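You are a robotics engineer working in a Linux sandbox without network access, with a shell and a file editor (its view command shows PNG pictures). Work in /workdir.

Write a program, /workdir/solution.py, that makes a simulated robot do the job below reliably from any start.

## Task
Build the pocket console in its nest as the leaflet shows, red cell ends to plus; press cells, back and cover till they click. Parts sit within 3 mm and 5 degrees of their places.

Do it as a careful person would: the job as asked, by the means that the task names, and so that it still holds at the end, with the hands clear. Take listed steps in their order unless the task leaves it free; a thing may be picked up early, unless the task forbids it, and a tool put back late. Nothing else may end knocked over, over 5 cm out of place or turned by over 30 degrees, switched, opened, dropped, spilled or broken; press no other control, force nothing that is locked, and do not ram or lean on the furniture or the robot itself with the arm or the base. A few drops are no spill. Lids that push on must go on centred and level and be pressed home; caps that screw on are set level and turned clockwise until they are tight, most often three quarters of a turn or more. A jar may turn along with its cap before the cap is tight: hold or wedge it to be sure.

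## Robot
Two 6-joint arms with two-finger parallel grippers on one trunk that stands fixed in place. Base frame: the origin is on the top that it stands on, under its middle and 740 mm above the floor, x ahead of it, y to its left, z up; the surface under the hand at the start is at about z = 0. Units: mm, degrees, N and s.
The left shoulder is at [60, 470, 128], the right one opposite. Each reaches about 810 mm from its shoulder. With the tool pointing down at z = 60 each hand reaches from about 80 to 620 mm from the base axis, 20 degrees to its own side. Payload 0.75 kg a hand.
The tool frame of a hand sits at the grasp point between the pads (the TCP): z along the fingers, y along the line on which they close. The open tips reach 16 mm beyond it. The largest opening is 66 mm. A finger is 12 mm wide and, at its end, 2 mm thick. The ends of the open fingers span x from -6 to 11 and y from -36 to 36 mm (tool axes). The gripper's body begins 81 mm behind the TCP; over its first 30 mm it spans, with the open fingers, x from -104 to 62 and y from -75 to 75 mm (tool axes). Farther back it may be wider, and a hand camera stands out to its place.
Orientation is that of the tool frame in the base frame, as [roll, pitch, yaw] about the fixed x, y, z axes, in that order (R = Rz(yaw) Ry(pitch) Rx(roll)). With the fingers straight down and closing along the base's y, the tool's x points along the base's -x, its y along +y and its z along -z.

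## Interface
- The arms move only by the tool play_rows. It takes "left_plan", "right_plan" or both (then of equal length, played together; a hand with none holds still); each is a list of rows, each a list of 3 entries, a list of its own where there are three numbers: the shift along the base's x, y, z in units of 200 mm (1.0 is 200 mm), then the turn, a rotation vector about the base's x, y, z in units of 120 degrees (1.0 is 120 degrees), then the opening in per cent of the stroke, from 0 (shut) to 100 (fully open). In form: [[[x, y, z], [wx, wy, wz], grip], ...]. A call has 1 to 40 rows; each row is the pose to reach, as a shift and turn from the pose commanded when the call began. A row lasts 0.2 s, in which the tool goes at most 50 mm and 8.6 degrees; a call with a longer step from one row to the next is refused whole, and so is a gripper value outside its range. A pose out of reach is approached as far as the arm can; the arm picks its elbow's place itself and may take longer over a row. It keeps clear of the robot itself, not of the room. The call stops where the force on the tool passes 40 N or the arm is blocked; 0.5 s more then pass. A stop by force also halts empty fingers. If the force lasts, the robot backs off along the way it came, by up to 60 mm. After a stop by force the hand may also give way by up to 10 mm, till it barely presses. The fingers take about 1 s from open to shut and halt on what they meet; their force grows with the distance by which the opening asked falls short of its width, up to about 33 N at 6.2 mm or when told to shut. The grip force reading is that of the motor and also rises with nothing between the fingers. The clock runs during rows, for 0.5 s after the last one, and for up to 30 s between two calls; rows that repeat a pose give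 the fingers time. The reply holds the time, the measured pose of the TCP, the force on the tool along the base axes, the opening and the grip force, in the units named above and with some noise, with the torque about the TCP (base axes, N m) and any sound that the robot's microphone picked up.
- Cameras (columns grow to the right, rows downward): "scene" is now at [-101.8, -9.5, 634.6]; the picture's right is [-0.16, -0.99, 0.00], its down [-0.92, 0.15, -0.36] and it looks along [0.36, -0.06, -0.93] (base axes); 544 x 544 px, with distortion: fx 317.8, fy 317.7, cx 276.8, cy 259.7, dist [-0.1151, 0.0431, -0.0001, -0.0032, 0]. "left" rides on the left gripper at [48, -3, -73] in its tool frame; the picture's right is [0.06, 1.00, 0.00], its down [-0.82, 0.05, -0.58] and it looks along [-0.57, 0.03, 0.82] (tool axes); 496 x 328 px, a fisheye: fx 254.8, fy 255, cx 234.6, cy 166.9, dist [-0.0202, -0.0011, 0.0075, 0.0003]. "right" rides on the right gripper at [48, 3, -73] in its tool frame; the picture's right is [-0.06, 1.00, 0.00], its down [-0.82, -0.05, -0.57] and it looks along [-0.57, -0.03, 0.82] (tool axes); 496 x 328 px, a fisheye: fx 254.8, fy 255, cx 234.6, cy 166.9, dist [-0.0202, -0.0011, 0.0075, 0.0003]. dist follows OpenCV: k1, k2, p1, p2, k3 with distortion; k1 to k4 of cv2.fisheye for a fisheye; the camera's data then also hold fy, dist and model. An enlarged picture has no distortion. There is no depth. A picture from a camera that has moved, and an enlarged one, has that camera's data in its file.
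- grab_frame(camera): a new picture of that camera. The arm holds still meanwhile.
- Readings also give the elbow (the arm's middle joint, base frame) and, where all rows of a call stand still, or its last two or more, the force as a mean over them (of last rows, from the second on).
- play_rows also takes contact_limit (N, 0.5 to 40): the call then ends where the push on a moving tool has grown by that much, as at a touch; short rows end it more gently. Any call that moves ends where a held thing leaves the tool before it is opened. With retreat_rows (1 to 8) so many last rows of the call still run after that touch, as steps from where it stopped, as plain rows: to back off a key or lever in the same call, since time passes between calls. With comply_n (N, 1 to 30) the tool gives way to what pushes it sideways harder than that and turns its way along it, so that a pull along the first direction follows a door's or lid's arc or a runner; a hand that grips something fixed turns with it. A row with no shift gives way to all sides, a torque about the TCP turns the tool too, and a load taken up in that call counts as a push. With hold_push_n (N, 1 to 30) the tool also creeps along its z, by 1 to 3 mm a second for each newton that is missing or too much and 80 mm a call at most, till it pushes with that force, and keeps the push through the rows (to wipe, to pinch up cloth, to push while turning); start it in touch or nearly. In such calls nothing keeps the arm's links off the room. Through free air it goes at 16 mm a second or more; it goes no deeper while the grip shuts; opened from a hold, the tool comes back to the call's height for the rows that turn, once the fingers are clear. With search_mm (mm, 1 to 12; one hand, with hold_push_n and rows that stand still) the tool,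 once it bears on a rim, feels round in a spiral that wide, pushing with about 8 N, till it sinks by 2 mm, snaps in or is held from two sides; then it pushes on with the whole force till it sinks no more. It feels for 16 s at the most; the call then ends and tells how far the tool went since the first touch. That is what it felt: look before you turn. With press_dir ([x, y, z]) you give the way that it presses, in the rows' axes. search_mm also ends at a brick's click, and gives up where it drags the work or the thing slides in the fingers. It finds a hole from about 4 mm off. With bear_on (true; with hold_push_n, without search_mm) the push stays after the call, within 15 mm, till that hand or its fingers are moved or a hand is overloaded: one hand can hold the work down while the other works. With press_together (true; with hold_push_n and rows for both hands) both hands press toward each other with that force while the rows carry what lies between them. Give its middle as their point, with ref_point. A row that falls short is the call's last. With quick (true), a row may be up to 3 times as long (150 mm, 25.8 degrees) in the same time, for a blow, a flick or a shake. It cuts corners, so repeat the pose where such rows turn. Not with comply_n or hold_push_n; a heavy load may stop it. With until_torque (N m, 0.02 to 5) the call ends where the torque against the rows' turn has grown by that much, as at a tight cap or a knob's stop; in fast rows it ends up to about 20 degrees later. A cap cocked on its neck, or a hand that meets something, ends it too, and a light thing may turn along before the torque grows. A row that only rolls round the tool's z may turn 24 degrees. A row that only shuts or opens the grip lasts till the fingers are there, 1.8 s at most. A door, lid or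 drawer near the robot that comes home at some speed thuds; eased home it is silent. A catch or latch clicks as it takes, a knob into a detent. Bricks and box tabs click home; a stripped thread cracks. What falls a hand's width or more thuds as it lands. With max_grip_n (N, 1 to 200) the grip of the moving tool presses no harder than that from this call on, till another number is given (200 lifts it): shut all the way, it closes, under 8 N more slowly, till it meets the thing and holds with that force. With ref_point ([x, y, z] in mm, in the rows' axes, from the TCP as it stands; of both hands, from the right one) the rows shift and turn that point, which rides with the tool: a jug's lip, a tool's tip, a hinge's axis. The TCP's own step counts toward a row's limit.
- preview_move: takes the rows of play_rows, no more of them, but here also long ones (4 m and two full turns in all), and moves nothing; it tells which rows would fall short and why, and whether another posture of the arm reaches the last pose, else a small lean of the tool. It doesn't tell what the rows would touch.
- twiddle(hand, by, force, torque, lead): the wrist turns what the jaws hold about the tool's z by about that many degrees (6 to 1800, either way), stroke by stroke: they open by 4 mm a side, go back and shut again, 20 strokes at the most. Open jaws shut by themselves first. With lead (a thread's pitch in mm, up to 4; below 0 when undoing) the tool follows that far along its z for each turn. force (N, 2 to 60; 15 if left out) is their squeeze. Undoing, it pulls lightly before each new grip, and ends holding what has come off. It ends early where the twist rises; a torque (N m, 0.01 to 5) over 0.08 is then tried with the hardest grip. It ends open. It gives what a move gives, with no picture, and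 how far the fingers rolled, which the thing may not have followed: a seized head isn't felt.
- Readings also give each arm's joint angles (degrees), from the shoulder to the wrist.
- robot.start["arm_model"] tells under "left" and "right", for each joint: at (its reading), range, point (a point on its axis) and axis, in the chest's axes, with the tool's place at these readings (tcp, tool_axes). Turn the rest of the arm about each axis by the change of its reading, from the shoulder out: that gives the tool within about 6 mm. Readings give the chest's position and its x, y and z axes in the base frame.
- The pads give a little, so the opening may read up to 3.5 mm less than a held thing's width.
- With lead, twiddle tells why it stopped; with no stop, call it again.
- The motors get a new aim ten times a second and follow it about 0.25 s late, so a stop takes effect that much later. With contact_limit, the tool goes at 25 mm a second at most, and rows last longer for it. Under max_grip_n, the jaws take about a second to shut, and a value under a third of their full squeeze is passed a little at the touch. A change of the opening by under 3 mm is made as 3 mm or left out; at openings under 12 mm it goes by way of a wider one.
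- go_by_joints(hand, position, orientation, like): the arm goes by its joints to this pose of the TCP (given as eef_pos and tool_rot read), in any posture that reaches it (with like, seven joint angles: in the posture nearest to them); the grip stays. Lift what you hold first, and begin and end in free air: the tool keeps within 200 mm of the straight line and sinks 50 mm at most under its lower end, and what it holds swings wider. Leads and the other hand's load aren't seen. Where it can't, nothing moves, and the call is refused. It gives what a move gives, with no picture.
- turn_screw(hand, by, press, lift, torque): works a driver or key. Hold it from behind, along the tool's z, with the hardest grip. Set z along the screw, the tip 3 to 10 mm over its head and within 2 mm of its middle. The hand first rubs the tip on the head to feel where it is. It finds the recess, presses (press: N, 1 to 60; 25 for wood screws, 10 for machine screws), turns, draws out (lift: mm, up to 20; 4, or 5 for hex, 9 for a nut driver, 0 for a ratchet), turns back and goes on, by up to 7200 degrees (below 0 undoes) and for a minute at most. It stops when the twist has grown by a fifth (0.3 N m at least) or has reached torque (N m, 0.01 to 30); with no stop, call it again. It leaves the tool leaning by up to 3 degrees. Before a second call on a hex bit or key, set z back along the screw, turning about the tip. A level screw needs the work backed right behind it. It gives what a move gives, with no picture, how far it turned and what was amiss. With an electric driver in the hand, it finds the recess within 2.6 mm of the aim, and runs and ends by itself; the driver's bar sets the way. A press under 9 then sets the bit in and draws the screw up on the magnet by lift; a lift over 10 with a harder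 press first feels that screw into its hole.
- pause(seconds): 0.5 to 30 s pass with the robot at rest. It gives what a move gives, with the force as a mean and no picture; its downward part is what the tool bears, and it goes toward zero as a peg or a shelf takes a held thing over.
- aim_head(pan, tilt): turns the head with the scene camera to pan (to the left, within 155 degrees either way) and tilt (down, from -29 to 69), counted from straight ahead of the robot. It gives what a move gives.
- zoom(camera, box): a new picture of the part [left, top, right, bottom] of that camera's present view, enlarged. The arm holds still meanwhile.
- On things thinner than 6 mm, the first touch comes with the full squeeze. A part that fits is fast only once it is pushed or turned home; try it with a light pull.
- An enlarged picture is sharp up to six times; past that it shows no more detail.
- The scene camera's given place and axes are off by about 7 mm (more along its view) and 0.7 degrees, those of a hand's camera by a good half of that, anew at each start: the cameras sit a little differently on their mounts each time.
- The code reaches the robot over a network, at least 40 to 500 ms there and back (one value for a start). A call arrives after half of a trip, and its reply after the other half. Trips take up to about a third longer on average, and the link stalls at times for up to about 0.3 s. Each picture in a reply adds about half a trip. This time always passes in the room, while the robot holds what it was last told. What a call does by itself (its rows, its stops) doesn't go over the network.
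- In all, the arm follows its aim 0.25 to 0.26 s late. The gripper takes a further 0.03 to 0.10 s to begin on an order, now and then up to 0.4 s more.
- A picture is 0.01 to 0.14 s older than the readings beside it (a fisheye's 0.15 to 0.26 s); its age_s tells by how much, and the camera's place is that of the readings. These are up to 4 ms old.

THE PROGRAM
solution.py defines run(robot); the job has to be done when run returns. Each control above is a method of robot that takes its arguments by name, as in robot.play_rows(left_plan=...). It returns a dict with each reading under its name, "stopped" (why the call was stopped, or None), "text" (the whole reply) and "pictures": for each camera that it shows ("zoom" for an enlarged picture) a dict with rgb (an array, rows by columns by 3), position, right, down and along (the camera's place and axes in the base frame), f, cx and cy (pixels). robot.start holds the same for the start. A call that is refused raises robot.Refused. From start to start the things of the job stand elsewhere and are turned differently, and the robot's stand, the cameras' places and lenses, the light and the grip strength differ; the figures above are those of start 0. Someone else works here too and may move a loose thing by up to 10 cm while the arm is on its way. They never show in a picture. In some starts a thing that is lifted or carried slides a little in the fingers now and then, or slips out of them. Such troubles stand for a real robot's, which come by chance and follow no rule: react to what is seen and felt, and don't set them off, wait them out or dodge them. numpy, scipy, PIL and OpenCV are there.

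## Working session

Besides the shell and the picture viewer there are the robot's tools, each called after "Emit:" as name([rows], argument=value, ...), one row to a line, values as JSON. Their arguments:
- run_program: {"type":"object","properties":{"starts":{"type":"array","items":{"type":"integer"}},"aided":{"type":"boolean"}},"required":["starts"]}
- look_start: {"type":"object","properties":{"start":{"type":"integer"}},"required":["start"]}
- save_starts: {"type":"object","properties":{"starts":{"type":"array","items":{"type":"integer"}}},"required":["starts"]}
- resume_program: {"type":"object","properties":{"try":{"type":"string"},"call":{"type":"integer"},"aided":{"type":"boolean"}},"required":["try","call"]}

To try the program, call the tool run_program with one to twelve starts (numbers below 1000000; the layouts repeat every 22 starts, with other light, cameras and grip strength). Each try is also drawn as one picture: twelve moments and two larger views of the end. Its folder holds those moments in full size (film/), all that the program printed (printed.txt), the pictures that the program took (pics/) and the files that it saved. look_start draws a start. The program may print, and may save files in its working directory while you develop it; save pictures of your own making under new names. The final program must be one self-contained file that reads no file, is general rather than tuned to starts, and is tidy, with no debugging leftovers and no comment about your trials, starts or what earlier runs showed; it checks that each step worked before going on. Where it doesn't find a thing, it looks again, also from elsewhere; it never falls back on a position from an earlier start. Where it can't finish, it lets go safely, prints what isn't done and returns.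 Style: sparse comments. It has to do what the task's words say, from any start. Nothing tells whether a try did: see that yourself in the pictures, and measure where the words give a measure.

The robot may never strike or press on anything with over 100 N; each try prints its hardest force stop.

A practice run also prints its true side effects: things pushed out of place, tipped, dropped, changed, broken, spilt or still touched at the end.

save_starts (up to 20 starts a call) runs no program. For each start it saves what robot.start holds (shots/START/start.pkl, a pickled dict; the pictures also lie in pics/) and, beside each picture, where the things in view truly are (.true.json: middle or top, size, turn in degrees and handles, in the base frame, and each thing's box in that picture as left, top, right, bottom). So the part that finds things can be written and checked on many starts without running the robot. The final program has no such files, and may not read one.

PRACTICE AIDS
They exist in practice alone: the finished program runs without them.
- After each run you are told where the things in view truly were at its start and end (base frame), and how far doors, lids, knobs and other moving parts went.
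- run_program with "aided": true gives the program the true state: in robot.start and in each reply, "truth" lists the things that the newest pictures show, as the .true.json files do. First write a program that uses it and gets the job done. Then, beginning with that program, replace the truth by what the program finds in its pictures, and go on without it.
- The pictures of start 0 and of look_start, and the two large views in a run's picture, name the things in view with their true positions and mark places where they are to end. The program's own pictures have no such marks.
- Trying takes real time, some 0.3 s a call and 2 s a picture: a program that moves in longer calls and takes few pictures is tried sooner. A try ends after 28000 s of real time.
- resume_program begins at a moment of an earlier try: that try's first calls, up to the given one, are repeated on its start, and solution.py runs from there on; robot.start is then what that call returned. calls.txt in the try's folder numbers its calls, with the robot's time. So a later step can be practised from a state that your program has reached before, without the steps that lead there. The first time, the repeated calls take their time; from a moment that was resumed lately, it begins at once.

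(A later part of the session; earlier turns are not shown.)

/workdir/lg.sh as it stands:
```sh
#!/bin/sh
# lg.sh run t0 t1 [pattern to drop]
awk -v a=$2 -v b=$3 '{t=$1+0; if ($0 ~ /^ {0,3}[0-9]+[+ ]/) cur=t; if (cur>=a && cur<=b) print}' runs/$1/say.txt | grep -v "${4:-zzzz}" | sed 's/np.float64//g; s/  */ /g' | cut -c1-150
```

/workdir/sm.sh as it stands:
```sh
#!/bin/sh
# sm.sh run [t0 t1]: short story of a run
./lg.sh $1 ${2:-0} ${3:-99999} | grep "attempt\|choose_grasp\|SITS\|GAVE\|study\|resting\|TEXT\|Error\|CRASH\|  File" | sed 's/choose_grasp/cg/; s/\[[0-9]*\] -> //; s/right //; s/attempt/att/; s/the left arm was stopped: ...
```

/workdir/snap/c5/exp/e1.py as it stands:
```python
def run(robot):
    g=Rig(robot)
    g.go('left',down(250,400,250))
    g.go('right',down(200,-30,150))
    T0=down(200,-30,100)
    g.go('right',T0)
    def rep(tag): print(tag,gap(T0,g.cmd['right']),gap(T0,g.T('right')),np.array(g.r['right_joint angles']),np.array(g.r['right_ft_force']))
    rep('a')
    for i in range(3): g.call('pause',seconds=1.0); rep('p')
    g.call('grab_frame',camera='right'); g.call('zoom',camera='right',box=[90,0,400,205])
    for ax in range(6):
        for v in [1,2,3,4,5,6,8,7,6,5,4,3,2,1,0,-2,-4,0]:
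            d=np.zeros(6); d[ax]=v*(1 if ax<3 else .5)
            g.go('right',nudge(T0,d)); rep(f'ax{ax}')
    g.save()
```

```bash
cd /workdir && cat src/j_job.py; cat exp/log.py exp/e1.py exp/e0.py
```

```text
# ---------------------------------------------------------------- the job

TRIES, FLUSH = 8, 1.8


class Builder(Planner):
    def pick(self, arm, part):
        def hand(back):
            return part.T @ local @ shift(z=-back)

        part.known = False
        grip, local, opening = self.choose_grasp(arm, part)
        arm.opening = min(66, opening + 14 * (self.room_for(hand(24), opening + 14, self.bodies(part)) > 2))
        self.travel(arm, hand(24))
        self.glance(arm, part.middle)
        found = self.measure(self.close_up(arm, part), part, (6, 6, 0.25, 1, 1, 6))
        if found is None:
            raise Trouble(f"the {part.name} is not where it was")
        part.put(part.on, found)
        part.misses.append(hand(0))
        arm.opening = min(66, opening)
        arm.move(hand(13))
        arm.align(hand(0), 1.0)
        arm.creep(hand(6), (0.6, 1.5), 5.0)
        if arm.guide(hand(0), pace=2.0) > 1.0:
            raise Trouble(f"the fingers did not get round the {part.name}")
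        arm.squeeze = part.squeeze
        arm.set_opening(0)
        if not -4 < arm.width - grip.width < 2:
            arm.set_opening(opening)
            raise Trouble(f"the {part.name} was not gripped")
        part.put(arm, part.T)
        part.local[1, 3] -= apply(part.local, grip.centre)[1]
        part.misses.pop()
        arm.load, arm.span, arm.hold = part, grip.width, part.local
        self.look_in_hand(arm)
        arm.guide(shift(z=5) @ arm.T, 5, 2.5)
        arm.move(shift(z=17) @ arm.T)

    def look_in_hand(self, arm):
        """Measures the load; it is taken to sit as deep in the fingers as before, unless it has clearly slid."""
        part, axes = arm.load, arm.T[:3, :3]
        if arm.width < arm.span - 4.5:
            raise Trouble(f"the {part.name} has slipped out")
        view, centre = self.close_up(arm, part), shift(*part.shape.middle)
        free = self.measure(view, part, (3, 0.6, 3, 3, 12, 6), None, axes)
        if free is None:
            return False
        part.put(arm, free)
        slid = gap(arm.hold @ centre, part.local @ centre)
        if abs(slid[2]) > (2.6 if part.axis == 1 else 1.3) or abs(slid[4]) > 7:
            arm.hold = part.local
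        firm = self.measure(view, part, (3, 0.4, 0.2, 2, 2, 6), arm.T @ arm.hold, axes)
        part.put(arm, free if firm is None else firm)
        return True

    def let_go(self, arm, on):
        part, arm.load = arm.load, None
        part.put(on, part.T)
        bodies, span = self.bodies(part), round(arm.span)
        spare = next((spare for spare in (12, 9, 7, 5) if self.room_for(arm.T, span + spare, bodies) > 0.3), 3)
        arm.set_opening(span + spare)
        arm.creep(arm.T @ shift(z=-7), (1.0, 2.5), 2.0, 8)
        arm.move(arm.T @ shift(z=-18))

    def set_down(self, arm):
        part = arm.load
        for _ in range(2):
            rest = self.resting(arm, part, part.local, arm.span)
            if rest is None:
                raise Trouble(f"there is no place to lay the {part.name} down")
            self.travel(arm, shift(z=16) @ rest @ inv(part.local))
            if self.glance(arm, rest[:3, 3]):
                break
            self.look_round()
        else:
            raise Trouble(f"the {arm.tray.name} is not made out")
        arm.move(shift(z=7) @ rest @ inv(part.local))
        arm.guide(rest @ inv(part.local), 1.0, 2.0)
        if 55 < lean(rest) < 125 and part.name == "speaker":
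            self.roll_over(arm)
        self.let_go(arm, arm.tray)

    def roll_over(self, arm):
        """Tips a part that stands on its rim towards upright, letting it swivel between the fingers."""
        part = arm.load
        arm.squeeze = 2.0
        arm.send([arm.command] * 5)
        forward, start = unit(part.T[:3, 2] * [-1, -1, 0]), arm.T
        for share in np.arange(1, 7) / 6:
            goal = shift(*0.75 * share * part.shape.size * forward) @ shift(z=-1.5 - 2.5 * share) @ start
            arm.step(np.clip(arm.left(goal), -2, 2), goal, least=np.inf)

    def sight_base(self, arm, part):
        base = part.base
        seen = self.glance(arm, apply(base.T, part.seat[:3, 3]))
        if isinstance(base, Part):
            found = self.measure(self.close_up(arm, base), base, (1.5, 1.5, 0.3, 0.5, 0.5, 1))
            seen = found is not None
            if seen:
                base.put(base.on, found)
        if not seen:
            raise Trouble(f"the {base.name} is not made out")

    def seat(self, arm, seat):
        """Lowers the held part into its seat and lets go of it."""
        def hand(up):
            return shift(z=up) @ part.base.T @ seat @ inv(part.local)

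        part = arm.load
        blind, rim = part.shape.size > 60, part.entry
        for side in (-55, 55) if blind else (0,):
            self.travel(arm, shift(side) @ hand(rim + 14))
            self.sight_base(arm, part)
        self.look_in_hand(arm)
        self.travel(arm, hand(rim + 7))
        for peck in range(7):
            aside = turn(z=137 * peck) @ [0.5 * (peck > 1), 0, 0, 1]
            arm.align(hand(0), min(1.0, 20 / part.shape.size))
            arm.creep(hand(rim + 3), (0.7, 1.0))
            if not blind:
                self.sight_base(arm, part)
            if not self.look_in_hand(arm):
                raise Trouble(f"the {part.name} is not made out in the hand")
            arm.align(hand(0), min(1.5, 30 / part.shape.size))
            arm.creep(shift(*aside[:3]) @ hand(rim + 2), (0.25, 0.8))
            left = part.drop + arm.guide(shift(*aside[:3]) @ hand(part.drop), rim - 0.8 - part.drop)
            if left < np.clip(rim - 2, 1.2, 2.5) + part.drop / 2 + part.proud:
                return self.let_go(arm, part.base)
            arm.guide(hand(max(left, rim) + 2.5), max(left, rim) + 2.5, 2.0)
        raise Trouble(f"the {part.name} does not go into its seat")

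    def inspect(self, arm, part):
        """Looks at a part's seat from two sides, and tells how high the part stands in it; infinity if it lies amiss."""
        middle, views = apply(part.base.T @ part.seat, part.shape.middle), []
        arm.opening = 66
        for slant in (10, 40):
            order = sorted(YAWS, key=lambda yaw: abs(wrap(yaw - heading(arm.T @ DOWN))))
            self.view_from(arm, middle, 105 + 1.3 * part.shape.size, order, slant)
            self.glance(arm, middle)
            views.append(arm.picture(middle, part.shape.size + 8))
        goal = part.base.T @ part.seat
        found = max((fit(views, part.shape, T, self.around(part), 2.0, (3, 3, 3, 6, 6, 0.1 if part.pitch else 6), slack=0.1)
                     for T in (part.T, part.like(goal, part.T))), key=lambda f: f.evidence)
        part.known = found.score > GOOD - 0.1
        if part.known:
            part.put(part.base, part.like(found.T, part.T))
        centre = shift(*part.shape.middle)
        self.miss = miss = gap(goal @ centre, part.like(found.T, goal) @ centre)
        if not part.known or np.linalg.norm(miss[:2]) > 2 + part.proud / 4:
            return np.inf
        return max(miss[2], np.linalg.norm(miss[3:]) * max(1.0, part.shape.size / 40) / 3)

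    def press(self, arm, part):
        """Presses on a part with the fingertips till it clicks."""
        for grip in part.presses:
            hands = [part.T @ grip.hand(side) for side in grip.sides]
            hand = min((T for T in hands if self.reachable(arm, T)), key=lambda T: self.swing(arm, T))
            arm.opening = grip.width
            self.travel(arm, shift(z=10) @ hand)
            arm.creep(shift(z=2.5) @ hand, (0.6, 1.0))
            arm.guide(shift(z=-part.proud - 1) @ hand, 8)
            spot, arm.clicks = arm.T, 0
            with suppress(Trouble):  # the robot's own stop on force ends the hardest press
                for _ in range(12):
                    if not arm.clicks and np.linalg.norm(arm.left(spot)[:2]) < 3:
                        arm.push()
            part.clicked |= arm.clicks > 0
            arm.move(shift(z=20) @ arm.T)

    def recover(self):
        """Gets the hand that was at work clear after a mishap, and lays down what it still holds."""
        arm, part = self.busy, self.busy.load
        arm.send([arm.command] * 3)
        if part and arm.width < arm.span - 4.5:
            arm.load, middle = None, part.middle
            fall = middle[2] - self.level(middle, part) - part.shape.middle[2]
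            part.put(self.nearest(middle), shift(z=-fall) @ part.T)
        if arm.T[2, 3] < 90:
            arm.move(arm.above(arm.T, 25) if arm.load else arm.above(arm.T @ shift(z=-12), 15))
        if arm.lost:
            arm.regain()
        if arm.load:
            self.set_down(arm)

    def attempt(self, part):
        if not part.known:
            self.locate(part)
        arm, goal = self.arm_for(part, part.middle), part.base.T @ part.seat
        self.take_turn(arm)
        high = self.inspect(arm, part) if np.linalg.norm(gap(goal, part.T)[:3]) < 7 else np.inf
        if high > FLUSH + part.proud and part.known and not part.clicked:
            self.pick(arm, part)
            seating = self.look_in_hand(arm) and self.seating(arm, part, part.local, arm.span)
            if not seating:
                return self.set_down(arm)
            arm.clicks = 0
            self.seat(arm, seating[1])
            part.clicked, high = bool(part.presses and arm.clicks), self.inspect(arm, part)
        if part.presses and not part.clicked and high < FLUSH + part.proud:
            self.press(arm, part)
            high = self.inspect(arm, part)
        return part.clicked and high < 3 if part.presses else high < FLUSH

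    def fit_in(self, part):
        reason, upset = f"the {part.name} does not stay in its seat", False
        for _ in range(TRIES):
            try:
                if upset:
                    self.recover()
                    self.look_round()
                upset = False
                if self.attempt(part):
                    return
            except Trouble as trouble:
                reason, upset = str(trouble), True
        raise Trouble(reason)

    def take_stock(self):
        for fixture in (self.face, self.keys, self.boards):
            self.find_fixture(fixture)
        for part in reversed(self.parts):
            if not part.known:
                with suppress(Trouble):
                    self.locate(part)

    def finish(self, part):
        """Fits a part; once the back is on, it counts as one piece with the face."""
        self.fit_in(part)
        if part.name == "back":
            self.face.shape = Shape(self.face.shape.solids + [solid.moved(part.seat) for solid in part.shape.solids])
            part.on = None

    def withdraw(self):
        for _ in range(3):
            with suppress(Trouble):
                if self.busy.load or self.busy.T[2, 3] < 90:
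                    self.recover()
                self.park(self.left)
                return self.park(self.right)


def run(robot):
    builder = Builder(robot)
    todo = list(builder.parts)
    try:
        builder.take_stock()
        while todo:
            builder.finish(todo[0])
            todo.pop(0)
    except Trouble as trouble:
        print(f"Stopped because {trouble}. Not fitted: {', '.join(part.name for part in todo)}.")
    builder.withdraw()


import pickle, time
LOG=[]; _P=[]; T00=time.time()
def say(*a):
    _P.append(' '.join(str(np.round(x,2)) if isinstance(x,(float,np.ndarray,np.floating)) else str(x) for x in a)); open('say.txt','a').write(_P[-1]+'\n')
np.set_printoptions(precision=2,suppress=True,linewidth=200,legacy="1.25")
NPIC=[0]; VIEWS={}; NOW=[0.0]; BENCH=[None]
_pic=Eye.picture
def _picture(self,point=None,radius=0.0):
    v=_pic(self,point,radius); NPIC[0]+=1; v.n=NPIC[0]; v.eye=self.name; v.width=getattr(self,'width',0)
    d={k:x for k,x in v.__dict__.items() if k not in('rgb','own','slopes')}; d['hand']=self.T; d['t']=NOW[0]; d['q']=getattr(self,'q',None)
    d['jpg']=cv2.imencode('.jpg',v.rgb[...,::-1],[cv2.IMWRITE_JPEG_QUALITY,96,cv2.IMWRITE_JPEG_SAMPLING_FACTOR,cv2.IMWRITE_JPEG_SAMPLING_FACTOR_444])[1]
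    b=BENCH[0]
    if b: d['world']={t.name:t.T for t in b.fixtures+[p for p in b.parts if b.ground(p) is not None]}
    VIEWS[v.n]=d
    return v
Eye.picture=_picture
_read=Arm.read
def _rd(self,reply):
    _read(self,reply); NOW[0]=reply['time']
    LOG.append(dict(kind='read',arm=self.name,t=reply['time'],q=self.q.copy(),T=self.T if self in self.calibration.slots else None,cmd=getattr(self,'command',None),w=self.width,opening=getattr(self,'opening',66),f=reply[self.name+'_ft_force'],ff=reply[self.name+'_finger_force'],stopped=reply.get('stopped'),truth=reply.get('truth'),
       extra={k:v for k,v in reply.items() if not k.startswith(('stops','left','right','chest','head','pictures','text','truth','time','stopped','arm_model'))}))
    if LOG[-1]['extra'] or reply.get('stopped'): say('     EXTRA',LOG[-1]['extra'],reply.get('stopped'))
    for line in reply.get('text','').split('\n'):
        if any(w in line.lower() for w in ('click','sound','thud','heard')): say('     TEXT',line)
Arm.read=_rd
import traceback
def _short(x):
    if isinstance(x,Fit): return f'Fit({x.score:.2f},{int(x.count)})'
    if isinstance(x,(Part,Fixture,Eye)): return x.name
    if isinstance(x,np.ndarray) and x.shape==(4,4): return f'<{x[0,3]:.1f} {x[1,3]:.1f} {x[2,3]:.1f} l{lean(x):.0f}>'
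    if isinstance(x,np.ndarray): return str(x) if x.size<7 else '..'
    if isinstance(x,(float,np.floating)): return f'{x:.2f}'
    if isinstance(x,(tuple,list)): return '('+' '.join(_short(y) for y in x[:7])+')'
    if isinstance(x,Grip): return f'grip{x.width}/{x.centre[2]}'
    return str(x)[:40]
DEPTH=[0]
def watch(cls,name,args=True):
    f=getattr(cls,name)
    def g(self,*a,**k):
        t0=NOW[0]; n0=len(LOG); DEPTH[0]+=1; r='?'
        try:
            r=f(self,*a,**k); return r
        except Exception as e: r='!! '+str(e); raise
        finally:
            DEPTH[0]-=1; calls=sum(l['kind']=='read' for l in LOG[n0:])
            if name=='fit_in': say('     WALL',round(time.time()-T00),'cpu',round(time.process_time())); dump()
            say(f'{t0:4.0f}+{NOW[0]-t0:<3.0f}#{NPIC[0]:<3}'+' '*DEPTH[0]+name,*([_short(x) for x in a[:args if args is not True else 9]] if args else []),f'[{calls}]','->',r if isinstance(r,str) else _short(r),*([self.left(a[0]),gap(self.T,a[0])[3:].round(1)] if isinstance(self,Arm) else []))
            LOG.append(dict(kind='call',name=name,t0=t0,t=NOW[0],n0=n0,a=[x for x in a if isinstance(x,np.ndarray)]))
    setattr(cls,name,g)
for n in ('creep','guide','align'): watch(Arm,n,1)
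for n in ('take_stock','study','locate','choose_grasp','resting','pick','set_down','seat','let_go','fit_in','attempt','press','recover','look_round','calibrate','roll_over'): watch(Builder,n,2)
_lih=Builder.look_in_hand
def _look(self,arm):
    L=arm.load.local.copy(); n0=len(LOG); r=_lih(self,arm); m=shift(*arm.load.shape.middle); say('     in hand',f'#{NPIC[0]}',r,[round(l['score'],2) for l in LOG[n0:] if l['kind']=='fit'],gap(L@m,arm.load.local@m),'at',(arm.load.local@m)[:3,3],'hold z',(arm.hold@m)[2,3],'w',arm.width); return r
Builder.look_in_hand=_look
_fit=fit
def fit(views,shape,T,*a,**k):
    F=_fit(views,shape,T,*a,**k); b=BENCH[0]
    name=([t.name for t in [b.face,b.keys,b.boards]+b.parts if t.shape is shape] or ['other'])[0] if b else '?'
    LOG.append(dict(kind='fit',name=name,views=[getattr(v,'n',0) for v in views],T0=T,T=F.T,score=F.score,count=F.count,t=NOW[0]))
    return F
_obs=Calibration.observe
def _observe(self,eye,fixture,found):
    c=shift(*apply(inv(found.T),found.centre)); d=gap(fixture.T@c,found.T@c); _obs(self,eye,fixture,found)
    say(f'{NOW[0]:4.0f}    #{NPIC[0]:<3}   obs',eye.name,fixture.name,found.score,int(found.count),d,eye.trim)
Calibration.observe=_observe
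_bi=Bench.__init__
def _binit(self,robot):
    _bi(self,robot); BENCH[0]=self
Bench.__init__=_binit
def dump(): pickle.dump(dict(log=LOG,views=VIEWS),open('log.pkl','wb'))
_sits=Builder.inspect
def _s(self,arm,part):
    r=_sits(self,arm,part); F=[l for l in LOG if l['kind']=='fit'][-2:]; say(f'{NOW[0]:4.0f}    #{NPIC[0]:<3}   SITS',part.name,r,self.miss,[round(f['score'],2) for f in F]); return r
Builder.inspect=_s
_push=Arm.push
def _p(self):
    T=self.T; _push(self); say('     push',gap(T,self.T),'z',self.T[2,3],'f',np.array(self.reply[self.name+'_ft_force']),self.clicks)
Arm.push=_p
_cf=Arm.can_follow
def _c(self,path):
    pm=self.robot.preview_move; box=[]
    class R:
        def preview_move(s,**k): r=pm(**k); box.append(r['text']); return r
    robot,self.robot=self.robot,R()
    try: r=_cf(self,path)
    finally: self.robot=robot
    if not r: say('     ORACLE',len(path),round(min(map(self.leeway,path))),self.posed(q=path[-1])[:3,3].round(),box[0][28:130])
    return r
Arm.can_follow=_c
_mv=Arm.move
def _m(self,*poses):
    _mv(self,*poses); LOG.append(dict(kind='move',arm=self.name,t=NOW[0],miss=gap(poses[-1],self.T),T=poses[-1]))
Arm.move=_m
_run=run
def run(robot):
    try: _run(robot)
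    except Exception: say(traceback.format_exc()[-1500:]); print('CRASH')
    finally: dump()
import os,re
def _start_no(robot):
    m=re.search(r'start(\d+)|mockrun/(\d+)',os.getcwd())
    if m: return int(m.group(1) or m.group(2))
    for k in range(22):
        try: s=pickle.load(open(f'/workdir/shots/{k}/start.pkl','rb'))
        except Exception: continue
        if np.allclose(s['pictures']['scene']['position'],robot.start['pictures']['scene']['position']): return k
TRIES=5
def some(robot,names):
    b=Builder(robot); todo=[p for p in b.parts if any(n in p.name for n in names)]
    for p in b.parts:
        if not p.known and p not in todo: p.known=True
    b.take_stock()
    for p in todo:
        try: b.finish(p)
        except Trouble as t:
            say('GAVE UP',p.name,t); print('gave up',p.name,t); b.withdraw()
            if p.name in('board','back'): break
    b.withdraw()
BIG=['board','cell','back','cover']; LOOSE=['speaker','teal','orange','cross']; SMALL=LOOSE+['screen','shoulder','pad']
def _run(robot):
    k=_start_no(robot); say('start',k,os.getcwd()); some(robot,MODES[k])
ALL=['']
MODES={5:BIG,7:BIG,13:BIG,0:LOOSE,15:['speaker'],9:LOOSE,16:ALL,1:ALL,2:ALL,6:ALL,10:ALL,11:ALL}
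```

```bash
cd /workdir && cat exp/e0.py; for s in 5 7; do echo "=== $s"; ./sm.sh 021_start$s; done
```

```text
=== 5
 45+0 #13 cg left board (grip48/0.8 <0.0 0.0 -1.0 l180> 56)
 101 #25 SITS board 1.01 [0.41 0.27 1.01 0.12 0.29 0.24] [0.83, 0.85]
 0+101#25 att board True
 101+0 #25 cg left far cell (grip10/0 <0.0 0.0 -2.0 l180> 18)
 TEXT heard: snap
 152 #39 SITS far cell 1.01 [ 0.08 0.36 1.01 0.12 -0. 0.27] [0.93, 0.91]
 101+50 #39 att far cell True
 152+0 #39 cg left near cell (grip10/0 <0.0 0.0 -2.0 l180> 18)
 TEXT heard: snap
 221 #53 SITS near cell 0.19 [ 0.53 -0.46 -0.28 -0.53 0. 0.24] [0.78, 0.78]
 152+69 #53 att near cell True
 221+0 #53 cg left back (grip57.8/10 <0.0 0.0 8.0 l180> 66)
 283 #65 SITS back 2.73 [ 0.29 -1.02 2.73 0.66 2.67 0.03] [0.83, 0.83]
 TEXT heard: snap
 367 #69 SITS back inf [ 1.15 -3.8 1.87 0.88 0.09 -0.23] [0.96, 0.65]
 221+147#69 att back False
 375 #73 SITS back inf [ 0.99 -3.39 1.89 0.88 0.06 -0.25] [0.96, 0.65]
 375+0 #73 cg left back (grip57.8/10 <0.0 0.0 8.0 l180> 66)
 426 #85 SITS back inf [ 3.08 -0.83 3.09 2.71 4.87 -0.06] [0.65, 0.65]
 367+59 #85 att back False
 434 #89 SITS back inf [ 3.85 -1.62 2.66 3.31 6.14 -0.08] [0.56, 0.44]
 434+0 #89 cg left back (grip57.8/10 <0.0 0.0 8.0 l180> 66)
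 524 #101 SITS back 6.66 [ 0.5 -0.58 6.66 0.71 6.01 -0.12] [0.82, 0.81]
 426+98 #101 att back False
 531 #105 SITS back 7.26 [ 1.2 -1.54 7.26 1.2 6.12 -0.06] [0.94, 0.43]
 531+0 #105 cg left back (grip57.8/10 <0.0 0.0 8.0 l180> 66)
 524+27 #110 att back !! the face is not made out
 554+0 #110 resting left back <238.3 197.2 4.4 l0>
GAVE UP back the face was not found
 575+0 #116 resting left back <238.3 197.2 4.4 l0>
 593+0 #121 resting left back <238.3 197.2 4.4 l0>
 610+0 #126 resting left back <238.3 197.2 4.4 l0>
 628+0 #131 resting left back <238.3 197.2 4.4 l0>
 645+0 #136 resting left back <238.3 197.2 4.4 l0>
 662+0 #141 resting left back <238.3 197.2 4.4 l0>
=== 7
 47+0 #13 cg left board (grip48/0.8 <0.0 0.0 -1.0 l180> 56)
 113 #25 SITS board 0.41 [ 0.75 -0.32 0.41 0.2 0.21 0.21] [0.84, 0.84]
 0+113#25 att board True
 113+0 #25 cg left far cell (grip10/0 <0.0 0.0 -2.0 l180> 18)
 TEXT heard: snap
 176 #39 SITS far cell 1.57 [ 0.38 0.25 1.57 -1.13 -0.02 -0.03] [0.81, 0.87]
 113+63 #39 att far cell True
 176+0 #39 cg left near cell (grip10/0 <0.0 0.0 -2.0 l180> 18)
 TEXT heard: snap
 260 #53 SITS near cell 1.18 [ 0.67 0.32 1.18 -1.23 -0.01 -0.08] [0.81, 0.87]
 176+84 #53 att near cell True
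 260+0 #53 cg left back (grip57.8/10 <0.0 0.0 8.0 l180> 66)
 260+4 #55 att back !! the back is not where it was
 272+13 #64 study back [220.63 190.46 12.82] True
 285+0 #64 cg left back (grip57.8/10 <0.0 53.0 8.0 l180> 66)
 313+0 #68 resting left back <220.8 190.0 4.6 l0>
 272+58 #69 att back None
 329+13 #75 study back [220.92 190.11 13.07] True
 342+0 #75 cg left back (grip57.8/10 <0.0 0.0 8.0 l180> 66)
 414 #87 SITS back 1.77 [ 0.54 1.53 1.77 -0.09 -0.3 0.06] [0.95, 0.95]
 TEXT heard: snap
 494 #91 SITS back inf [ 0.08 2.82 0.53 0.04 -0.17 0.31] [0.93, 0.64]
 329+165#91 att back False
 502 #95 SITS back inf [ 0.04 2.84 0.72 0.07 -0.13 0.28] [0.92, 0.93]
 494+8 #95 att back False
 509 #99 SITS back inf [ 0.07 3.1 0.71 0.16 -0.14 0.32] [0.9, 0.9]
 502+8 #99 att back False
GAVE UP back the back is not where it was
```

```bash
cd /workdir && cat src/e_models.py; cat dev2.py | head -80
```

```text
# ---------------------------------------------------------------- the kit
# Frames: x away from the robot, y to its left, z up, each part as it lies in the finished console.

MAT, TAN, PURPLE, STEEL, IVORY = (120, 165, 148), (205, 192, 168), (140, 95, 195), (170, 174, 184), (215, 212, 202)
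ORANGE, TEAL, RED, GREEN = (225, 120, 52), (30, 140, 145), (205, 55, 55), (35, 115, 62)
WHITE, GREY, SLATE, DARK, BLACK = (215, 217, 222), (160, 163, 170), (92, 96, 110), (62, 62, 68), (46, 46, 50)
SIGNS = (-1, 1)
FLOOR, WALL = 22.0, 31.75


def face_shape():
    cuts = [slab(0, 0, 33.2, 44.2, 19.9, FLOOR), disc(9, 42, 5.55, 19, FLOOR + 0.02), disc(1, 57, 5.55, 19, FLOOR + 0.02),
            slab(-3, -50, 21.9, 7.9, 19, FLOOR), slab(-3, -50, 7.9, 21.9, 19, FLOOR)]
    solids = [slab(0, 0, 58, 144, 20, FLOOR, PURPLE, holes=cuts),
              slab(0, 0, 33.2, 44.2, 19.1, 19.2, (160, 168, 162), traced=False),
              block(-29, -27.15, -72, 72, FLOOR, WALL, PURPLE), block(27.15, 29, -40.5, 40.5, FLOOR, WALL, PURPLE),
              disc(-16, 47, 10.2, FLOOR, 24.45, PURPLE, holes=[disc(-16, 47, 9.33, FLOOR, 24.45)])]
    solids += [disc(x, y, 7.37, FLOOR - 0.03, FLOOR + 0.04, paint, holes=[disc(x, y, 5.55, 20, 23, traced=False)])
               for x, y, paint in ((9, 42, (55, 165, 175)), (1, 57, ORANGE))]
    solids += [slab(-20.5 + 3 * i, 47, 1.2, 11.1, FLOOR - 0.03, FLOOR + 0.04, DARK) for i in range(4)]
    for x, y in ((19.5, 30), (-19.1, -32)):
        solids += [disc(x, y, 2.9, FLOOR, 32, PURPLE), disc(x, y, 1.5, 32, 35.2, PURPLE),
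                   disc(x, y, 1.5, 35.2, 36.9, PURPLE, r1=0.45)]
    for b in SIGNS:
        solids += [block(-27.15, 29, b * 70.15, b * 72, FLOOR, WALL, PURPLE),
                   block(27.15, 29, b * 63.5, b * 70.15, FLOOR, WALL, PURPLE),
                   block(21.8, 23, b * 42, b * 62, FLOOR, 25.5, PURPLE),
                   disc(17, b * 66, 2.15, FLOOR, 32, PURPLE), disc(-21, b * 65.7, 2.15, FLOOR, 32, PURPLE)]
        for a in SIGNS:
            solids += [block(a * 20.5, a * 21.7, b * 19.1, b * 25.5, FLOOR, 25.7, PURPLE),
                       block(a * 15, a * 20.5, b * 25.5, b * 26.7, FLOOR, 25.7, PURPLE),
                       block(a * 25.2, a * 26.9, b * 20, b * 28, FLOOR, 34.4, PURPLE),
                       block(a * 12, a * 20, b * 68.2, b * 69.9, FLOOR, 34.4, PURPLE)]
    return Shape(solids)


def nest_shape():
    clamps = [clamp for s in SIGNS for clamp in (block(s * 30.2, s * 37, -25.9, 25.9, 14.5, 24.3, IVORY),
                                                 block(-19.9, 19.9, s * 73, s * 80, 14.5, 24.3, IVORY))]
    return Shape([slab(0, 0, 94.1, 182.3, 0, 14.5, STEEL)] + clamps)


def tray_shape(x, y, stands):
    solids = [slab(0, 0, 2 * x, 2 * y, 0, 4, TAN), block(x - 2.65, x, -39, 39, 9.9, 30, traced=False)]
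    for s in SIGNS:
        solids += [block(s * x, s * (x - 2.65), -y, y, 4, 9.9, TAN),
                   block(2.65 - x, x - 2.65, s * y, s * (y - 2.65), 4, 9.9, TAN)]
    return Shape(solids + stands)


def key_tray_shape():
    stands = [(54, -14, 21.7, 21.7), (-2, 56, 15.7, 15.7), (-2, 18, 10.6, 10.6), (-2, -14.4, 10.6, 10.6),
              (-50.6, 34, 9.8, 21.9), (-50.6, -30, 9.8, 21.9), (54, -60, 18, 18), (-2, -58, 10, 25.8)]
    return tray_shape(89.8, 94.8, [slab(*stand, 4, 10, TAN) for stand in stands]
                      + [slab(52, 46, 32, 42, 4, 10, TAN, traced=False)])


def board_tray_shape():
    cradles = [slab(x, y, 16, 5, 4, 12, TAN, traced=False) for x in (-56, -88) for y in (-61, -31)]
    return tray_shape(124.7, 94.8, cradles)


def speaker_shape():
    return Shape([disc(0, 0, 8.45, 0, 0.6, r1=9, traced=False), disc(0, 0, 9, 0.6, 4), disc(0, 0, 9, 4, 4.7, r1=6),
                  disc(0, 0, 6, 4.7, 8), disc(0, 0, 4.52, 8, 8.05, DARK), disc(0, 0, 7.5, -0.05, 0, BLACK)])


def screen_shape():
    return Shape([slab(0, 0, 39.5, 49.5, 0.1, 7.15, (120, 115, 108)), slab(0, 0, 39.5, 49.5, 7.1, 7.2, WHITE, traced=False),
                  block(-19.75, -8.8, -13.1, 13.1, 7.2, 7.28, (220, 140, 70))])


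def round_key_shape(paint):
    return Shape([disc(0, 0, 4, 0, 0.9, paint, r1=4.84), disc(0, 0, 4.84, 0.9, 5.3, paint),
                  disc(0, 0, 6.3, 5.3, 11, paint, holes=[disc(0, 0, 4.35, 8.25, 11)])])


def cross_key_shape():
    return Shape([slab(0, 0, 20.2, 6.26, 0.35, 5.02, DARK), slab(0, 0, 6.26, 20.2, 0.35, 5.02, DARK),
                  disc(0, 0, 12.47, 5.02, 11.02, DARK, holes=[disc(0, 0, 9.56, 8, 11.02)]),
                  disc(0, 0, 3, 0, 0.35, DARK, traced=False)])


def shoulder_key_shape():
    return Shape([block(-1.2, 3.9, -10.6, 10.6, 0, 9.4, GREY), block(-3.85, -1.2, -12.9, 12.9, 0, 9.4, GREY)])


def oval_pad_shape():
    a = np.linspace(0, np.pi, 17)
    end = np.c_[7.35 * np.cos(a), 7.35 * np.sin(a) + 8.45]
    solids = [prism(np.vstack([end, -end]), 3.2, 6.25, WHITE)]
    for y in (-8.5, 8.5):
        solids += [disc(0, y, 2.16, 6.25, 6.45, DARK), disc(0, y, 3.5, 0, 3.2, WHITE, traced=False)]
    return Shape(solids)


def round_pad_shape():
    dots = [disc(x, y, 2.16, 6.3, 6.5, DARK) for x, y in ((7.5, 0), (0, 7.5), (-7.5, 0), (0, -7.5))]
    return Shape([disc(0, 0, 12.57, 3.5, 5.7, WHITE), disc(0, 0, 12.57, 5.7, 6.3, WHITE, r1=11.97),
                  disc(0, 0, 8.5, 0, 3.5, WHITE, traced=False)] + dots)


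def board_shape():
    solids = [slab(0, 0, 48, 134, 0, 1.55, GREEN, holes=[disc(19.5, 30, 2, -1, 1.55), disc(-19.1, -32, 2, -1, 1.55)]),
              slab(4, -48, 14, 14, 1.55, 3.05, BLACK), slab(-4, 44, 15.9, 7.7, 1.55, 3.55, BLACK),
              slab(-18.9, -48, 8.1, 9.3, 1.55, 5.2)] + [disc(x, 58, 3.15, 1.55, 8.1, (25, 35, 70)) for x in (-2, 10)]
    for x in (-13, 13):
        solids += [slab(x, 0, 11, 45.2, 1.55, 2.3, BLACK), block(x - 6.55, x + 6.55, -24.75, -22.55, 9.8, 10.7, RED)]
        for b in SIGNS:
            solids.append(block(x - 6.5, x + 6.5, b * 22.6, b * 24.7, 1.55, 10.6, BLACK))
            solids += [block(x + a * 5.6, x + a * 7.1, b * 13, b * 19, 1.55, 7.6, BLACK) for a in SIGNS]
    return Shape(solids)


def cell_shape():
    pieces = [disc(0, 0, 5.08, -21.3, -10.2, RED), disc(0, 0, 5.08, -10.2, 21.65, (66, 68, 80)),
              disc(0, 0, 5.08, 21.65, 22.1, WHITE, r1=4.6, traced=False), disc(0, 0, 1.8, -22.2, -21.3, traced=False)]
    return Shape([piece.moved(turn(x=-90)) for piece in pieces])


def back_shape():
    cuts = [slab(0, 0, 43, 52, 14.7, 16.6), slab(0, 0, 54.3, 140.3, -1, 14.8, traced=False)]
    return Shape([slab(0, 0, 57.8, 143.8, 0, 16.6, PURPLE, holes=cuts)])


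def cover_shape():
    return Shape([slab(0, 0, 46.4, 56.2, 3.5, 7, SLATE), slab(0, 0, 42, 51, 0, 3.5, SLATE, traced=False)])


@lru_cache(maxsize=None)
def jaws(width):
    """Both fingers in the hand's frame, whose origin lies between their ends."""
    solids = []
    for s in SIGNS:
        def cut(x0, x1, y0, y1):
            return [(x, s * (width / 2 + y)) for x, y in ((x0, y0), (x1, y0), (x1, y1), (x0, y1))]
        waist = cut(-19.3, 13.1, 3.95, 19.5)
        solids += [prism(waist, -40, 0, BLACK, cut(-5.04, 5.04, -0.13, 1.45)),
                   prism(cut(-27, 18, 6.2, 24), -62, -40, BLACK, waist, traced=False),
                   prism(cut(10, 27, 6, 24), -68, -54, BLACK, cut(10, 25, 5.5, 23), traced=False)]
    shape = Shape(solids)
    outer = shape.edges[:, :2, 2].max(1) > -39
    shape.edges, shape.hollow = shape.edges[outer], shape.hollow[outer]
    return shape


def skin(solid, pitch, part=1.0):
    """Points all over a solid's sides, from its high end over the given part of its length."""
    length, points = np.linalg.norm(solid.high - solid.low, axis=1).max() * part, []
    for s in np.linspace(0, part, 2 + int(length / pitch)):
        ring = solid.high + s * (solid.low - solid.high)
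        for a, b in zip(ring, np.roll(ring, -1, 0)):
            points.append(np.linspace(a, b, 1 + int(np.linalg.norm(b - a) / pitch), endpoint=False))
    return np.vstack(points)


@lru_cache(maxsize=None)
def hand_points(width):
    """The fingers, with the strips that their ends sweep on the way in, and the bulk behind them."""
    fingers = jaws(width).solids
    swept = [block(-5, 5, s * width / 2, s * (width / 2 + 0.1), -12, 0) for s in SIGNS]
    bulk = [block(-108, 58, -75, 75, -127, -96), block(-40, 40, -40, 40, -230, -127),
            slab(0, 0, 42, 42, -25, 0).moved(shift(44, 0, -88) @ turn(y=-35))]
    return (np.vstack([skin(f, 1.3, 0.3) for f in fingers[::3]] + [skin(s, 2.0) for s in swept]
                      + [skin(f, 5.0) for f in fingers]), np.vstack([skin(b, 18.0) for b in bulk]))


TABLE = Shape([block(-400, 900, -900, 900, -30, 0, MAT, traced=False)]), np.eye(4)
FEET = Shape([prism(circle(60, y, r, 8), z0, z1, traced=False) for y in (-470, 470)
              for r, z0, z1 in ((105, 0, 12.5), (65, 12.5, 80))] + [disc(0, 0, 48, 0, 40, traced=False)]), np.eye(4)
POST_AND_LEAFLET = Shape([disc(0, 0, 34, 40, 600), prism([(318, -330), (600, -330), (600, 330), (318, 330)], 0, 270,
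                                                         top=[(390, -330), (600, -330), (600, 330), (390, 330)])]), np.eye(4)
import pickle,json,glob,sys,os,time
src=''.join(open(f).read() for f in sorted(glob.glob('/workdir/src/*.py')))
open('/workdir/_all.py','w').write(src)
_d=open('/workdir/dev.py').read()
exec(compile(src,'/workdir/_all.py','exec'))
exec(_d[_d.index('def start(s)'):])
_l=open('/workdir/exp/lib0.py').read(); exec(_l[_l.index('def pack('):_l.index('def jump(')])
np.set_printoptions(precision=2,suppress=True,linewidth=200)
def truth(s):
    th={}
    for f in sorted(glob.glob(f'/workdir/shots/{s}/pics/*.true.json')):
        for t in json.load(open(f))['things']: th.setdefault((t['name'],tuple(round(c) for c in t.get('centre',[0]))),t)
    return list(th.values())
class Fx: pass
NAMES={'orange key':'round orange keycap','teal key':'round teal keycap','cross key':'cross keycap','speaker':'small speaker'}
PARTS={p.name:p for p in parts_list(Fx(),Fx(),Fx())}
SHAPES={'face':face_shape(),'key tray':key_tray_shape(),'board tray':board_tray_shape(),**{n:p.shape for n,p in PARTS.items()}}
NEST=nest_shape()
def runlog(d):
    d=d if os.path.isdir(d) else '/workdir/runs/'+d
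    return pickle.load(open(d+'/log.pkl','rb'))
def getview(L,n):
    d=L['views'][n]; v=View.__new__(View); v.__dict__.update(d); v.slopes={}; v.rgb=cv2.imdecode(d['jpg'],1)[...,::-1].copy()
    v.own=[] if d['eye']=='scene' else [(jaws(round(2*d['width'])/2),d['hand'])]
    return v
def world(v,*without):
    W=getattr(v,'world',{}); return [TABLE,FEET]+([(NEST,W['face'])] if 'face' in W else [])+[(SHAPES[n],T) for n,T in W.items() if n not in without]+v.own
def show(run,ns,names=None,size=300,cols=5,gain=1.3,fits=True,count=250):
    L=runlog(run) if isinstance(run,str) else run; ims=[]
    for n in ns:
        v=getview(L,n); F=[l for l in L['log'] if l['kind']=='fit' and n in l['views'] and l['name'] in SHAPES]
        k=size/v.size[0]; t=str(n)
        if F and fits:
            f=max(F,key=lambda l:l['score']); im=overlay(v,[(SHAPES[f['name']],f['T'])],world(v,f['name']),k=k,count=count,gain=gain); t+=f" {f['name'][:12]} {f['score']:.2f}"
        else: im=overlay(v,[],k=k,gain=gain)
        ims.append(label(im,t))
    return ims
def out(ims,cols=5):
    if os.path.exists('v/a.png'): os.remove('v/a.png')
    savepng('v/a.png',grid_im(ims,cols))
def trace(run,t0,t1,ref=None):
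    L=runlog(run) if isinstance(run,str) else run; R=[l for l in L['log'] if l['kind']=='read' and t0<=l['t']<=t1]
    T0=R[0]['T']; C0=R[0]['cmd']; ref=T0[:3,3] if ref is None else np.array(ref)
    for l in R: print('%.0f'%l['t'],'at',l['T'][:3,3]-ref,'cmd',(l['cmd']@TIP)[:3,3]-(C0@TIP)[:3,3]+T0[:3,3]-ref,'rot',gap(T0,l['T'])[3:].round(1),'f',np.round(l['f']).astype(int),l['w'],l['ff'])
def crop(v,c,r,size=300,gain=1.4):
    c=np.array(c,float); k=size/(2*r); M=np.array([[k,0,size/2-k*c[0]],[0,k,size/2-k*c[1]]]); im=cv2.warpAffine(v.rgb,M,(size,size),flags=cv2.INTER_CUBIC)
    return np.clip(255*(im/255.)**(1/gain),0,255).astype(np.uint8)
def trace2(run,t0,t1,ref,s=0,arm='right'):
    L=runlog(run) if isinstance(run,str) else run; ch=chain(start(s),arm); R=[l for l in L['log'] if l['kind']=='read' and l['arm']==arm and t0<=l['t']<=t1]; T0=R[0]['T']
    K=np.array([130.,130,227,78,100,20])
    for l in R:
        q=l['q']; T,J=ch.forward(q); J[:3]+=np.radians(np.cross(J[3:].T,T[:3,:3]@TIP[:3,3]).T); r=np.linalg.norm((T[:3,3]-ch.point[1])[:2])
        lag=ch.ik(l['cmd'],q)-q-[0,-.5-.0015*r,-.3,0,.02,0]
        print('%.0f'%l['t'],l['T'][:3,3]-ref,'lag',lag[:5],'rot',gap(T0,l['T'])[3:].round(1),'f',np.round(l['f']).astype(int),l['w'],l['ff'])
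def scat(x,y,c,title='',size=350):
    im=np.full((size,size,3),255,np.uint8); x=np.asarray(x,float); y=np.asarray(y,float)
    X=25+(x-x.min())/np.ptp(x)*(size-35); Y=size-25-(y-y.min())/np.ptp(y)*(size-45)
    for a,b,k in zip(X,Y,c): cv2.circle(im,(int(a),int(b)),2,tuple(int(v) for v in k),-1)
    cv2.putText(im,f'{title} x {x.min():.0f}..{x.max():.0f} y {y.min():.0f}..{y.max():.0f}',(3,12),0,.42,(0,0,0)); return im
```

```bash
cd /workdir && ./lg.sh 021_start5 221 376; echo; ./lg.sh 021_start7 255 345 "obs"
```

```text
 221 #52 obs left face 0.87 135 [ 0.18 0.06 -0.08 0.1 0.31 0.01] [-0.05 0.03 -0.06]
 221 #53 SITS near cell 0.19 [ 0.53 -0.46 -0.28 -0.53 0. 0.24] [0.78, 0.78]
 221+0 #53 choose_grasp left back [0] -> (grip57.8/10 <0.0 0.0 8.0 l180> 66)
 225 #54 obs left board tray 0.89 249 [-0.08 0.53 0.07 -0.09 0.08 -0.05] [ 0.03 -0.44 -0.13]
 226+0 #55 align <238.1 196.9 12.5 l180> [0] -> None [ 0.65 -1.31 -13.16] [-0.2 -0.1 0.1]
 226+3 #55 creep <238.0 196.9 18.5 l180> [3] -> None [ 0.16 -0.41 -0.25] [0.1 0.2 0.2]
 229+5 #55 guide <238.1 196.9 12.5 l180> [5] -> -0.18 [ 0.26 -0.31 0.18] [0.2 0.2 0.1]
 in hand #56 True [0.96, 0.96] [ 0.07 -0.22 -0.05 0.12 -0.16 -0.22] at [-0.11 -0.23 -0.62] hold z -0.57 w 57.3
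 236+4 #56 guide <237.5 197.1 17.2 l180> [4] -> -0.03 [ 0.31 0.42 -0.03] [-0.9 -0.5 -0.3]
 221+21 #56 pick left back [16] -> None
 in hand #57 True [0.96, 0.98] [ 0.05 0.08 -0.01 0.24 0.06 -0.05] at [-0.07 -0.15 -0.63] hold z -0.57 w 57.3
 248 #58 obs left face 0.73 265 [-0. -0.45 1.02 -0.26 1.17 -0.19] [ 0.09 -0.11 -1.09]
 252 #59 obs left face 0.87 130 [ 0.19 -2.4 -0.87 0.75 0.13 -0.12] [-0.06 2.02 -0.14]
 in hand #60 True [0.96, 0.97] [ 0.05 -0.09 -0.01 -0.39 0.08 -0. ] at [-0.02 -0.24 -0.64] hold z -0.57 w 57.3
 255+0 #60 align <175.7 -31.1 39.0 l180> [0] -> None [ 1.09 -0.51 -8.59] [-0.3 -0.1 -0. ]
 255+4 #60 creep <175.7 -31.1 45.0 l180> [4] -> None [ 0.36 -0.46 -0.59] [-0.1 -0.1 -0.1]
 in hand #61 True [0.92, 0.92] [-0.18 0.03 0.06 0.13 -0.29 -0.01] at [-0.2 -0.21 -0.58] hold z -0.57 w 57.3
 259+0 #61 align <175.7 -31.0 39.1 l180> [0] -> None [ 0.35 -0.24 -6.54] [ 0.1 -0.3 -0.1]
 259+2 #61 creep <175.7 -31.0 44.1 l180> [2] -> None [ 0.24 0.01 -0.65] [ 0.2 -0.3 -0.1]
 261+10 #61 guide <175.7 -31.0 39.1 l180> [10] -> 1.27 [-0.07 1.07 -1.27] [ 1.5 -0. -0.1]
 272+4 #61 creep <175.4 -29.0 44.6 l179> [4] -> None [-0.11 0.83 -0.46] [-0.6 -0.1 -0. ]
 271+7 #61 let_go left face [6] -> None
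 241+36 #61 seat left <0.0 0.0 31.8 l0> [25] -> None
 283 #64 obs left face 0.79 70 [ 0.02 2.15 -0.44 -0.26 0.15 0.28] [-0.14 -0.01 0.28]
 283 #65 SITS back 2.73 [ 0.29 -1.02 2.73 0.66 2.67 0.03] [0.83, 0.83]
 286+5 #65 creep <176.1 -32.2 53.1 l177> [5] -> None [-0.19 0.34 -0.25] [-0. -0.1 0. ]
 291+9 #65 guide <176.1 -32.2 47.1 l177> [9] -> 3.40 [-0.98 1.13 -3.4 ] [ 1. 0.4 -0.1]
 push [ 0.09 0.09 0.21 -0.01 0.09 -0.1 ] z 50.73 f [ 2.4 -11.6 13.7] 0
 push [ 0.03 0.2 -0.11 0. -0.1 -0.1 ] z 50.62 f [ 2.6 -11.3 18.5] 0
 push [ 0.33 0.3 -0.21 -0. -0.1 -0.1 ] z 50.41 f [-0.7 -0.4 20.6] 0
 push [ 0.31 0.3 0.1 -0. -0.01 -0.1 ] z 50.51 f [ 0.7 -7.2 27.9] 0
 push [ 0.11 0.01 -0.11 0.01 -0.09 0.1 ] z 50.4 f [-0.9 0. 30.1] 0
 EXTRA {} stopped in row 3 (left hand): the force on the tool passed its limit at 42 N (the readings are from after the stop); the commanded pose is n
 311+8 #65 creep <176.4 12.8 53.6 l177> [8] -> None [-0.08 0.29 0.03] [ 2.2 0.8 -0. ]
 319+7 #65 guide <176.4 12.8 47.6 l177> [7] -> 3.49 [-0.89 0.8 -3.49] [ 2.6 1. -0.1]
 push [ 0.1 0.1 0. -0. -0. 0. ] z 51.11 f [-0.7 -0.9 10.7] 0
 push [ 0.01 0.2 0. -0. -0.01 -0.1 ] z 51.11 f [ 0.2 1.5 14.2] 0
 push [ 0.02 0.21 0.19 0. -0.1 0. ] z 51.31 f [ 1.2 -8. 23. ] 0
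 push [ 0.01 0. -0. -0. -0. -0.1 ] z 51.31 f [-1.1 8.5 22.9] 0
 push [ 0.22 0.14 -0.02 0.1 -0.1 -0.1 ] z 51.28 f [ 2.3 -7.9 34.8] 0
 push [ 0.12 0.01 -0.01 0. -0.1 0. ] z 51.27 f [ 1.9 -3.1 34.5] 0
 EXTRA {} stopped in row 3 (left hand): the force on the tool passed its limit at 40 N (the readings are from after the stop); the commanded pose is n
 339+6 #65 creep <175.9 -77.2 52.6 l177> [6] -> None [-0.05 0.03 0.27] [ 0.7 0.3 -0.1]
 345+7 #65 guide <175.9 -77.2 46.6 l177> [7] -> 2.67 [-0.56 1.06 -2.67] [ 1.4 0.6 -0.2]
 push [ 0.1 -0. -0.1 -0. -0. 0. ] z 49.18 f [ 4. -18.7 12.5] 0
 push [ 0. -0.03 0.11 -0.1 -0. 0.01] z 49.29 f [ 4.5 -17.8 17.3] 0
 push [ 0. -0. 0. -0. -0. -0.] z 49.29 f [-3.2 12.1 13.4] 0
 push [ 0.01 0. -0. -0. -0. -0.1 ] z 49.29 f [ 0.5 -5.4 23. ] 0
 push [-0.02 0. 0.06 0.3 0.01 -0.02] z 49.36 f [-4.7 19.4 21.2] 0
 push [-0.1 -0. -0.1 0. 0. 0. ] z 49.26 f [ 2.5 -14.9 36.1] 0
 EXTRA {} stopped in row 2 (left hand): the force on the tool passed its limit at 40 N (the readings are from after the stop); the commanded pose is n
 EXTRA {'heard': 'snap'} None
 TEXT heard: snap
 283+78 #65 press left back [70] -> None
 367 #68 obs left face 0.86 55 [-0.1 0.05 -0.1 -0.37 0.03 0.01] [-0.04 0.02 0.36]
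 367 #69 SITS back inf [ 1.15 -3.8 1.87 0.88 0.09 -0.23] [0.96, 0.65]
 221+147#69 attempt back [116] -> False
 375 #72 obs left face 0.78 87 [ 0.38 -0.29 0.03 -0.19 0.09 0.2 ] [-0.37 0.25 0.33]
 375 #73 SITS back inf [ 0.99 -3.39 1.89 0.88 0.06 -0.25] [0.96, 0.65]
 375+0 #73 choose_grasp left back [0] -> (grip57.8/10 <0.0 0.0 8.0 l180> 66)
 375+16 #76 pick left back [12] -> None
 in hand #77 True [0.81, 0.82] [ 0.08 0.01 -0. -0.06 0.25 -0.04] at [-0.82 -0.18 -0.51] hold z -0.47 w 57.3
 367+59 #85 attempt back [38] -> False
 221+345#116fit_in back [249] -> !! the face was not found
GAVE UP back the face was not found

 260 #53 SITS near cell 1.18 [ 0.67 0.32 1.18 -1.23 -0.01 -0.08] [0.81, 0.87]
 260+0 #53 choose_grasp left back [0] -> (grip57.8/10 <0.0 0.0 8.0 l180> 66)
 260+4 #55 pick left back [1] -> !! the back is not where it was
 260+4 #55 attempt back [1] -> !! the back is not where it was
 265+3 #55 recover [2] -> None
 268+4 #58 look_round [1] -> None
 272+13 #64 study back [220.63 190.46 12.82] [3] -> True
 272+13 #64 locate back [3] -> None
 285+0 #64 choose_grasp left back [0] -> (grip57.8/10 <0.0 53.0 8.0 l180> 66)
 297+0 #66 align <214.8 119.4 12.3 l180> [0] -> None [ -0.77 -0.48 -13.02] [-0.1 -0. 0.3]
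 297+5 #66 creep <214.8 119.3 18.3 l180> [5] -> None [ 0.53 -0. -0.13] [-0.2 -0.1 0.3]
 302+4 #66 guide <214.8 119.4 12.3 l180> [4] -> -0.31 [ 0.42 -1.33 0.31] [-0. 0. 0.1]
 in hand #67 True [0.99, 0.99] [ 0.15 0.14 0.01 -0.19 0.14 0.33] at [51.99 0.03 -0.58] hold z -0.58 w 57.4
 308+3 #67 guide <214.5 120.6 16.9 l180> [3] -> -0.36 [-0.55 1.23 -0.36] [-0.4 -0.2 0.1]
 285+28 #67 pick left back [17] -> None
 in hand #68 True [0.98, 0.99] [-0.09 -0.08 0.05 0.03 0.08 -0.05] at [51.91 -0.04 -0.53] hold z -0.58 w 57.4
 313+0 #68 resting left back [0] -> <220.8 190.0 4.6 l0>
 318+5 #69 guide <206.3 140.1 12.5 l180> [5] -> 0.14 [-0.13 -0.11 -0.14] [0.2 0.2 0. ]
 324+3 #69 creep <206.2 140.3 19.7 l180> [3] -> None [-0.34 0.09 0.7 ] [-1.1 -0.5 0.1]
 323+6 #69 let_go left board tray [5] -> None
 313+16 #69 set_down left [12] -> None
 272+58 #69 attempt back [32] -> None
 329+13 #75 study back [220.92 190.11 13.07] [3] -> True
 329+13 #75 locate back [3] -> None
 342+0 #75 choose_grasp left back [0] -> (grip57.8/10 <0.0 0.0 8.0 l180> 66)
 342+27 #78 pick left back [16] -> None
 in hand #79 True [0.93, 0.95] [ 0.11 0.03 -0.02 -0.21 0.04 -0.04] at [ 0.07 -0.19 -0.2 ] hold z -0.07 w 57.4
 329+165#91 attempt back [114] -> False
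 260+249#99 fit_in back [154] -> !! the back is not where it was
GAVE UP back the back is not where it was
```

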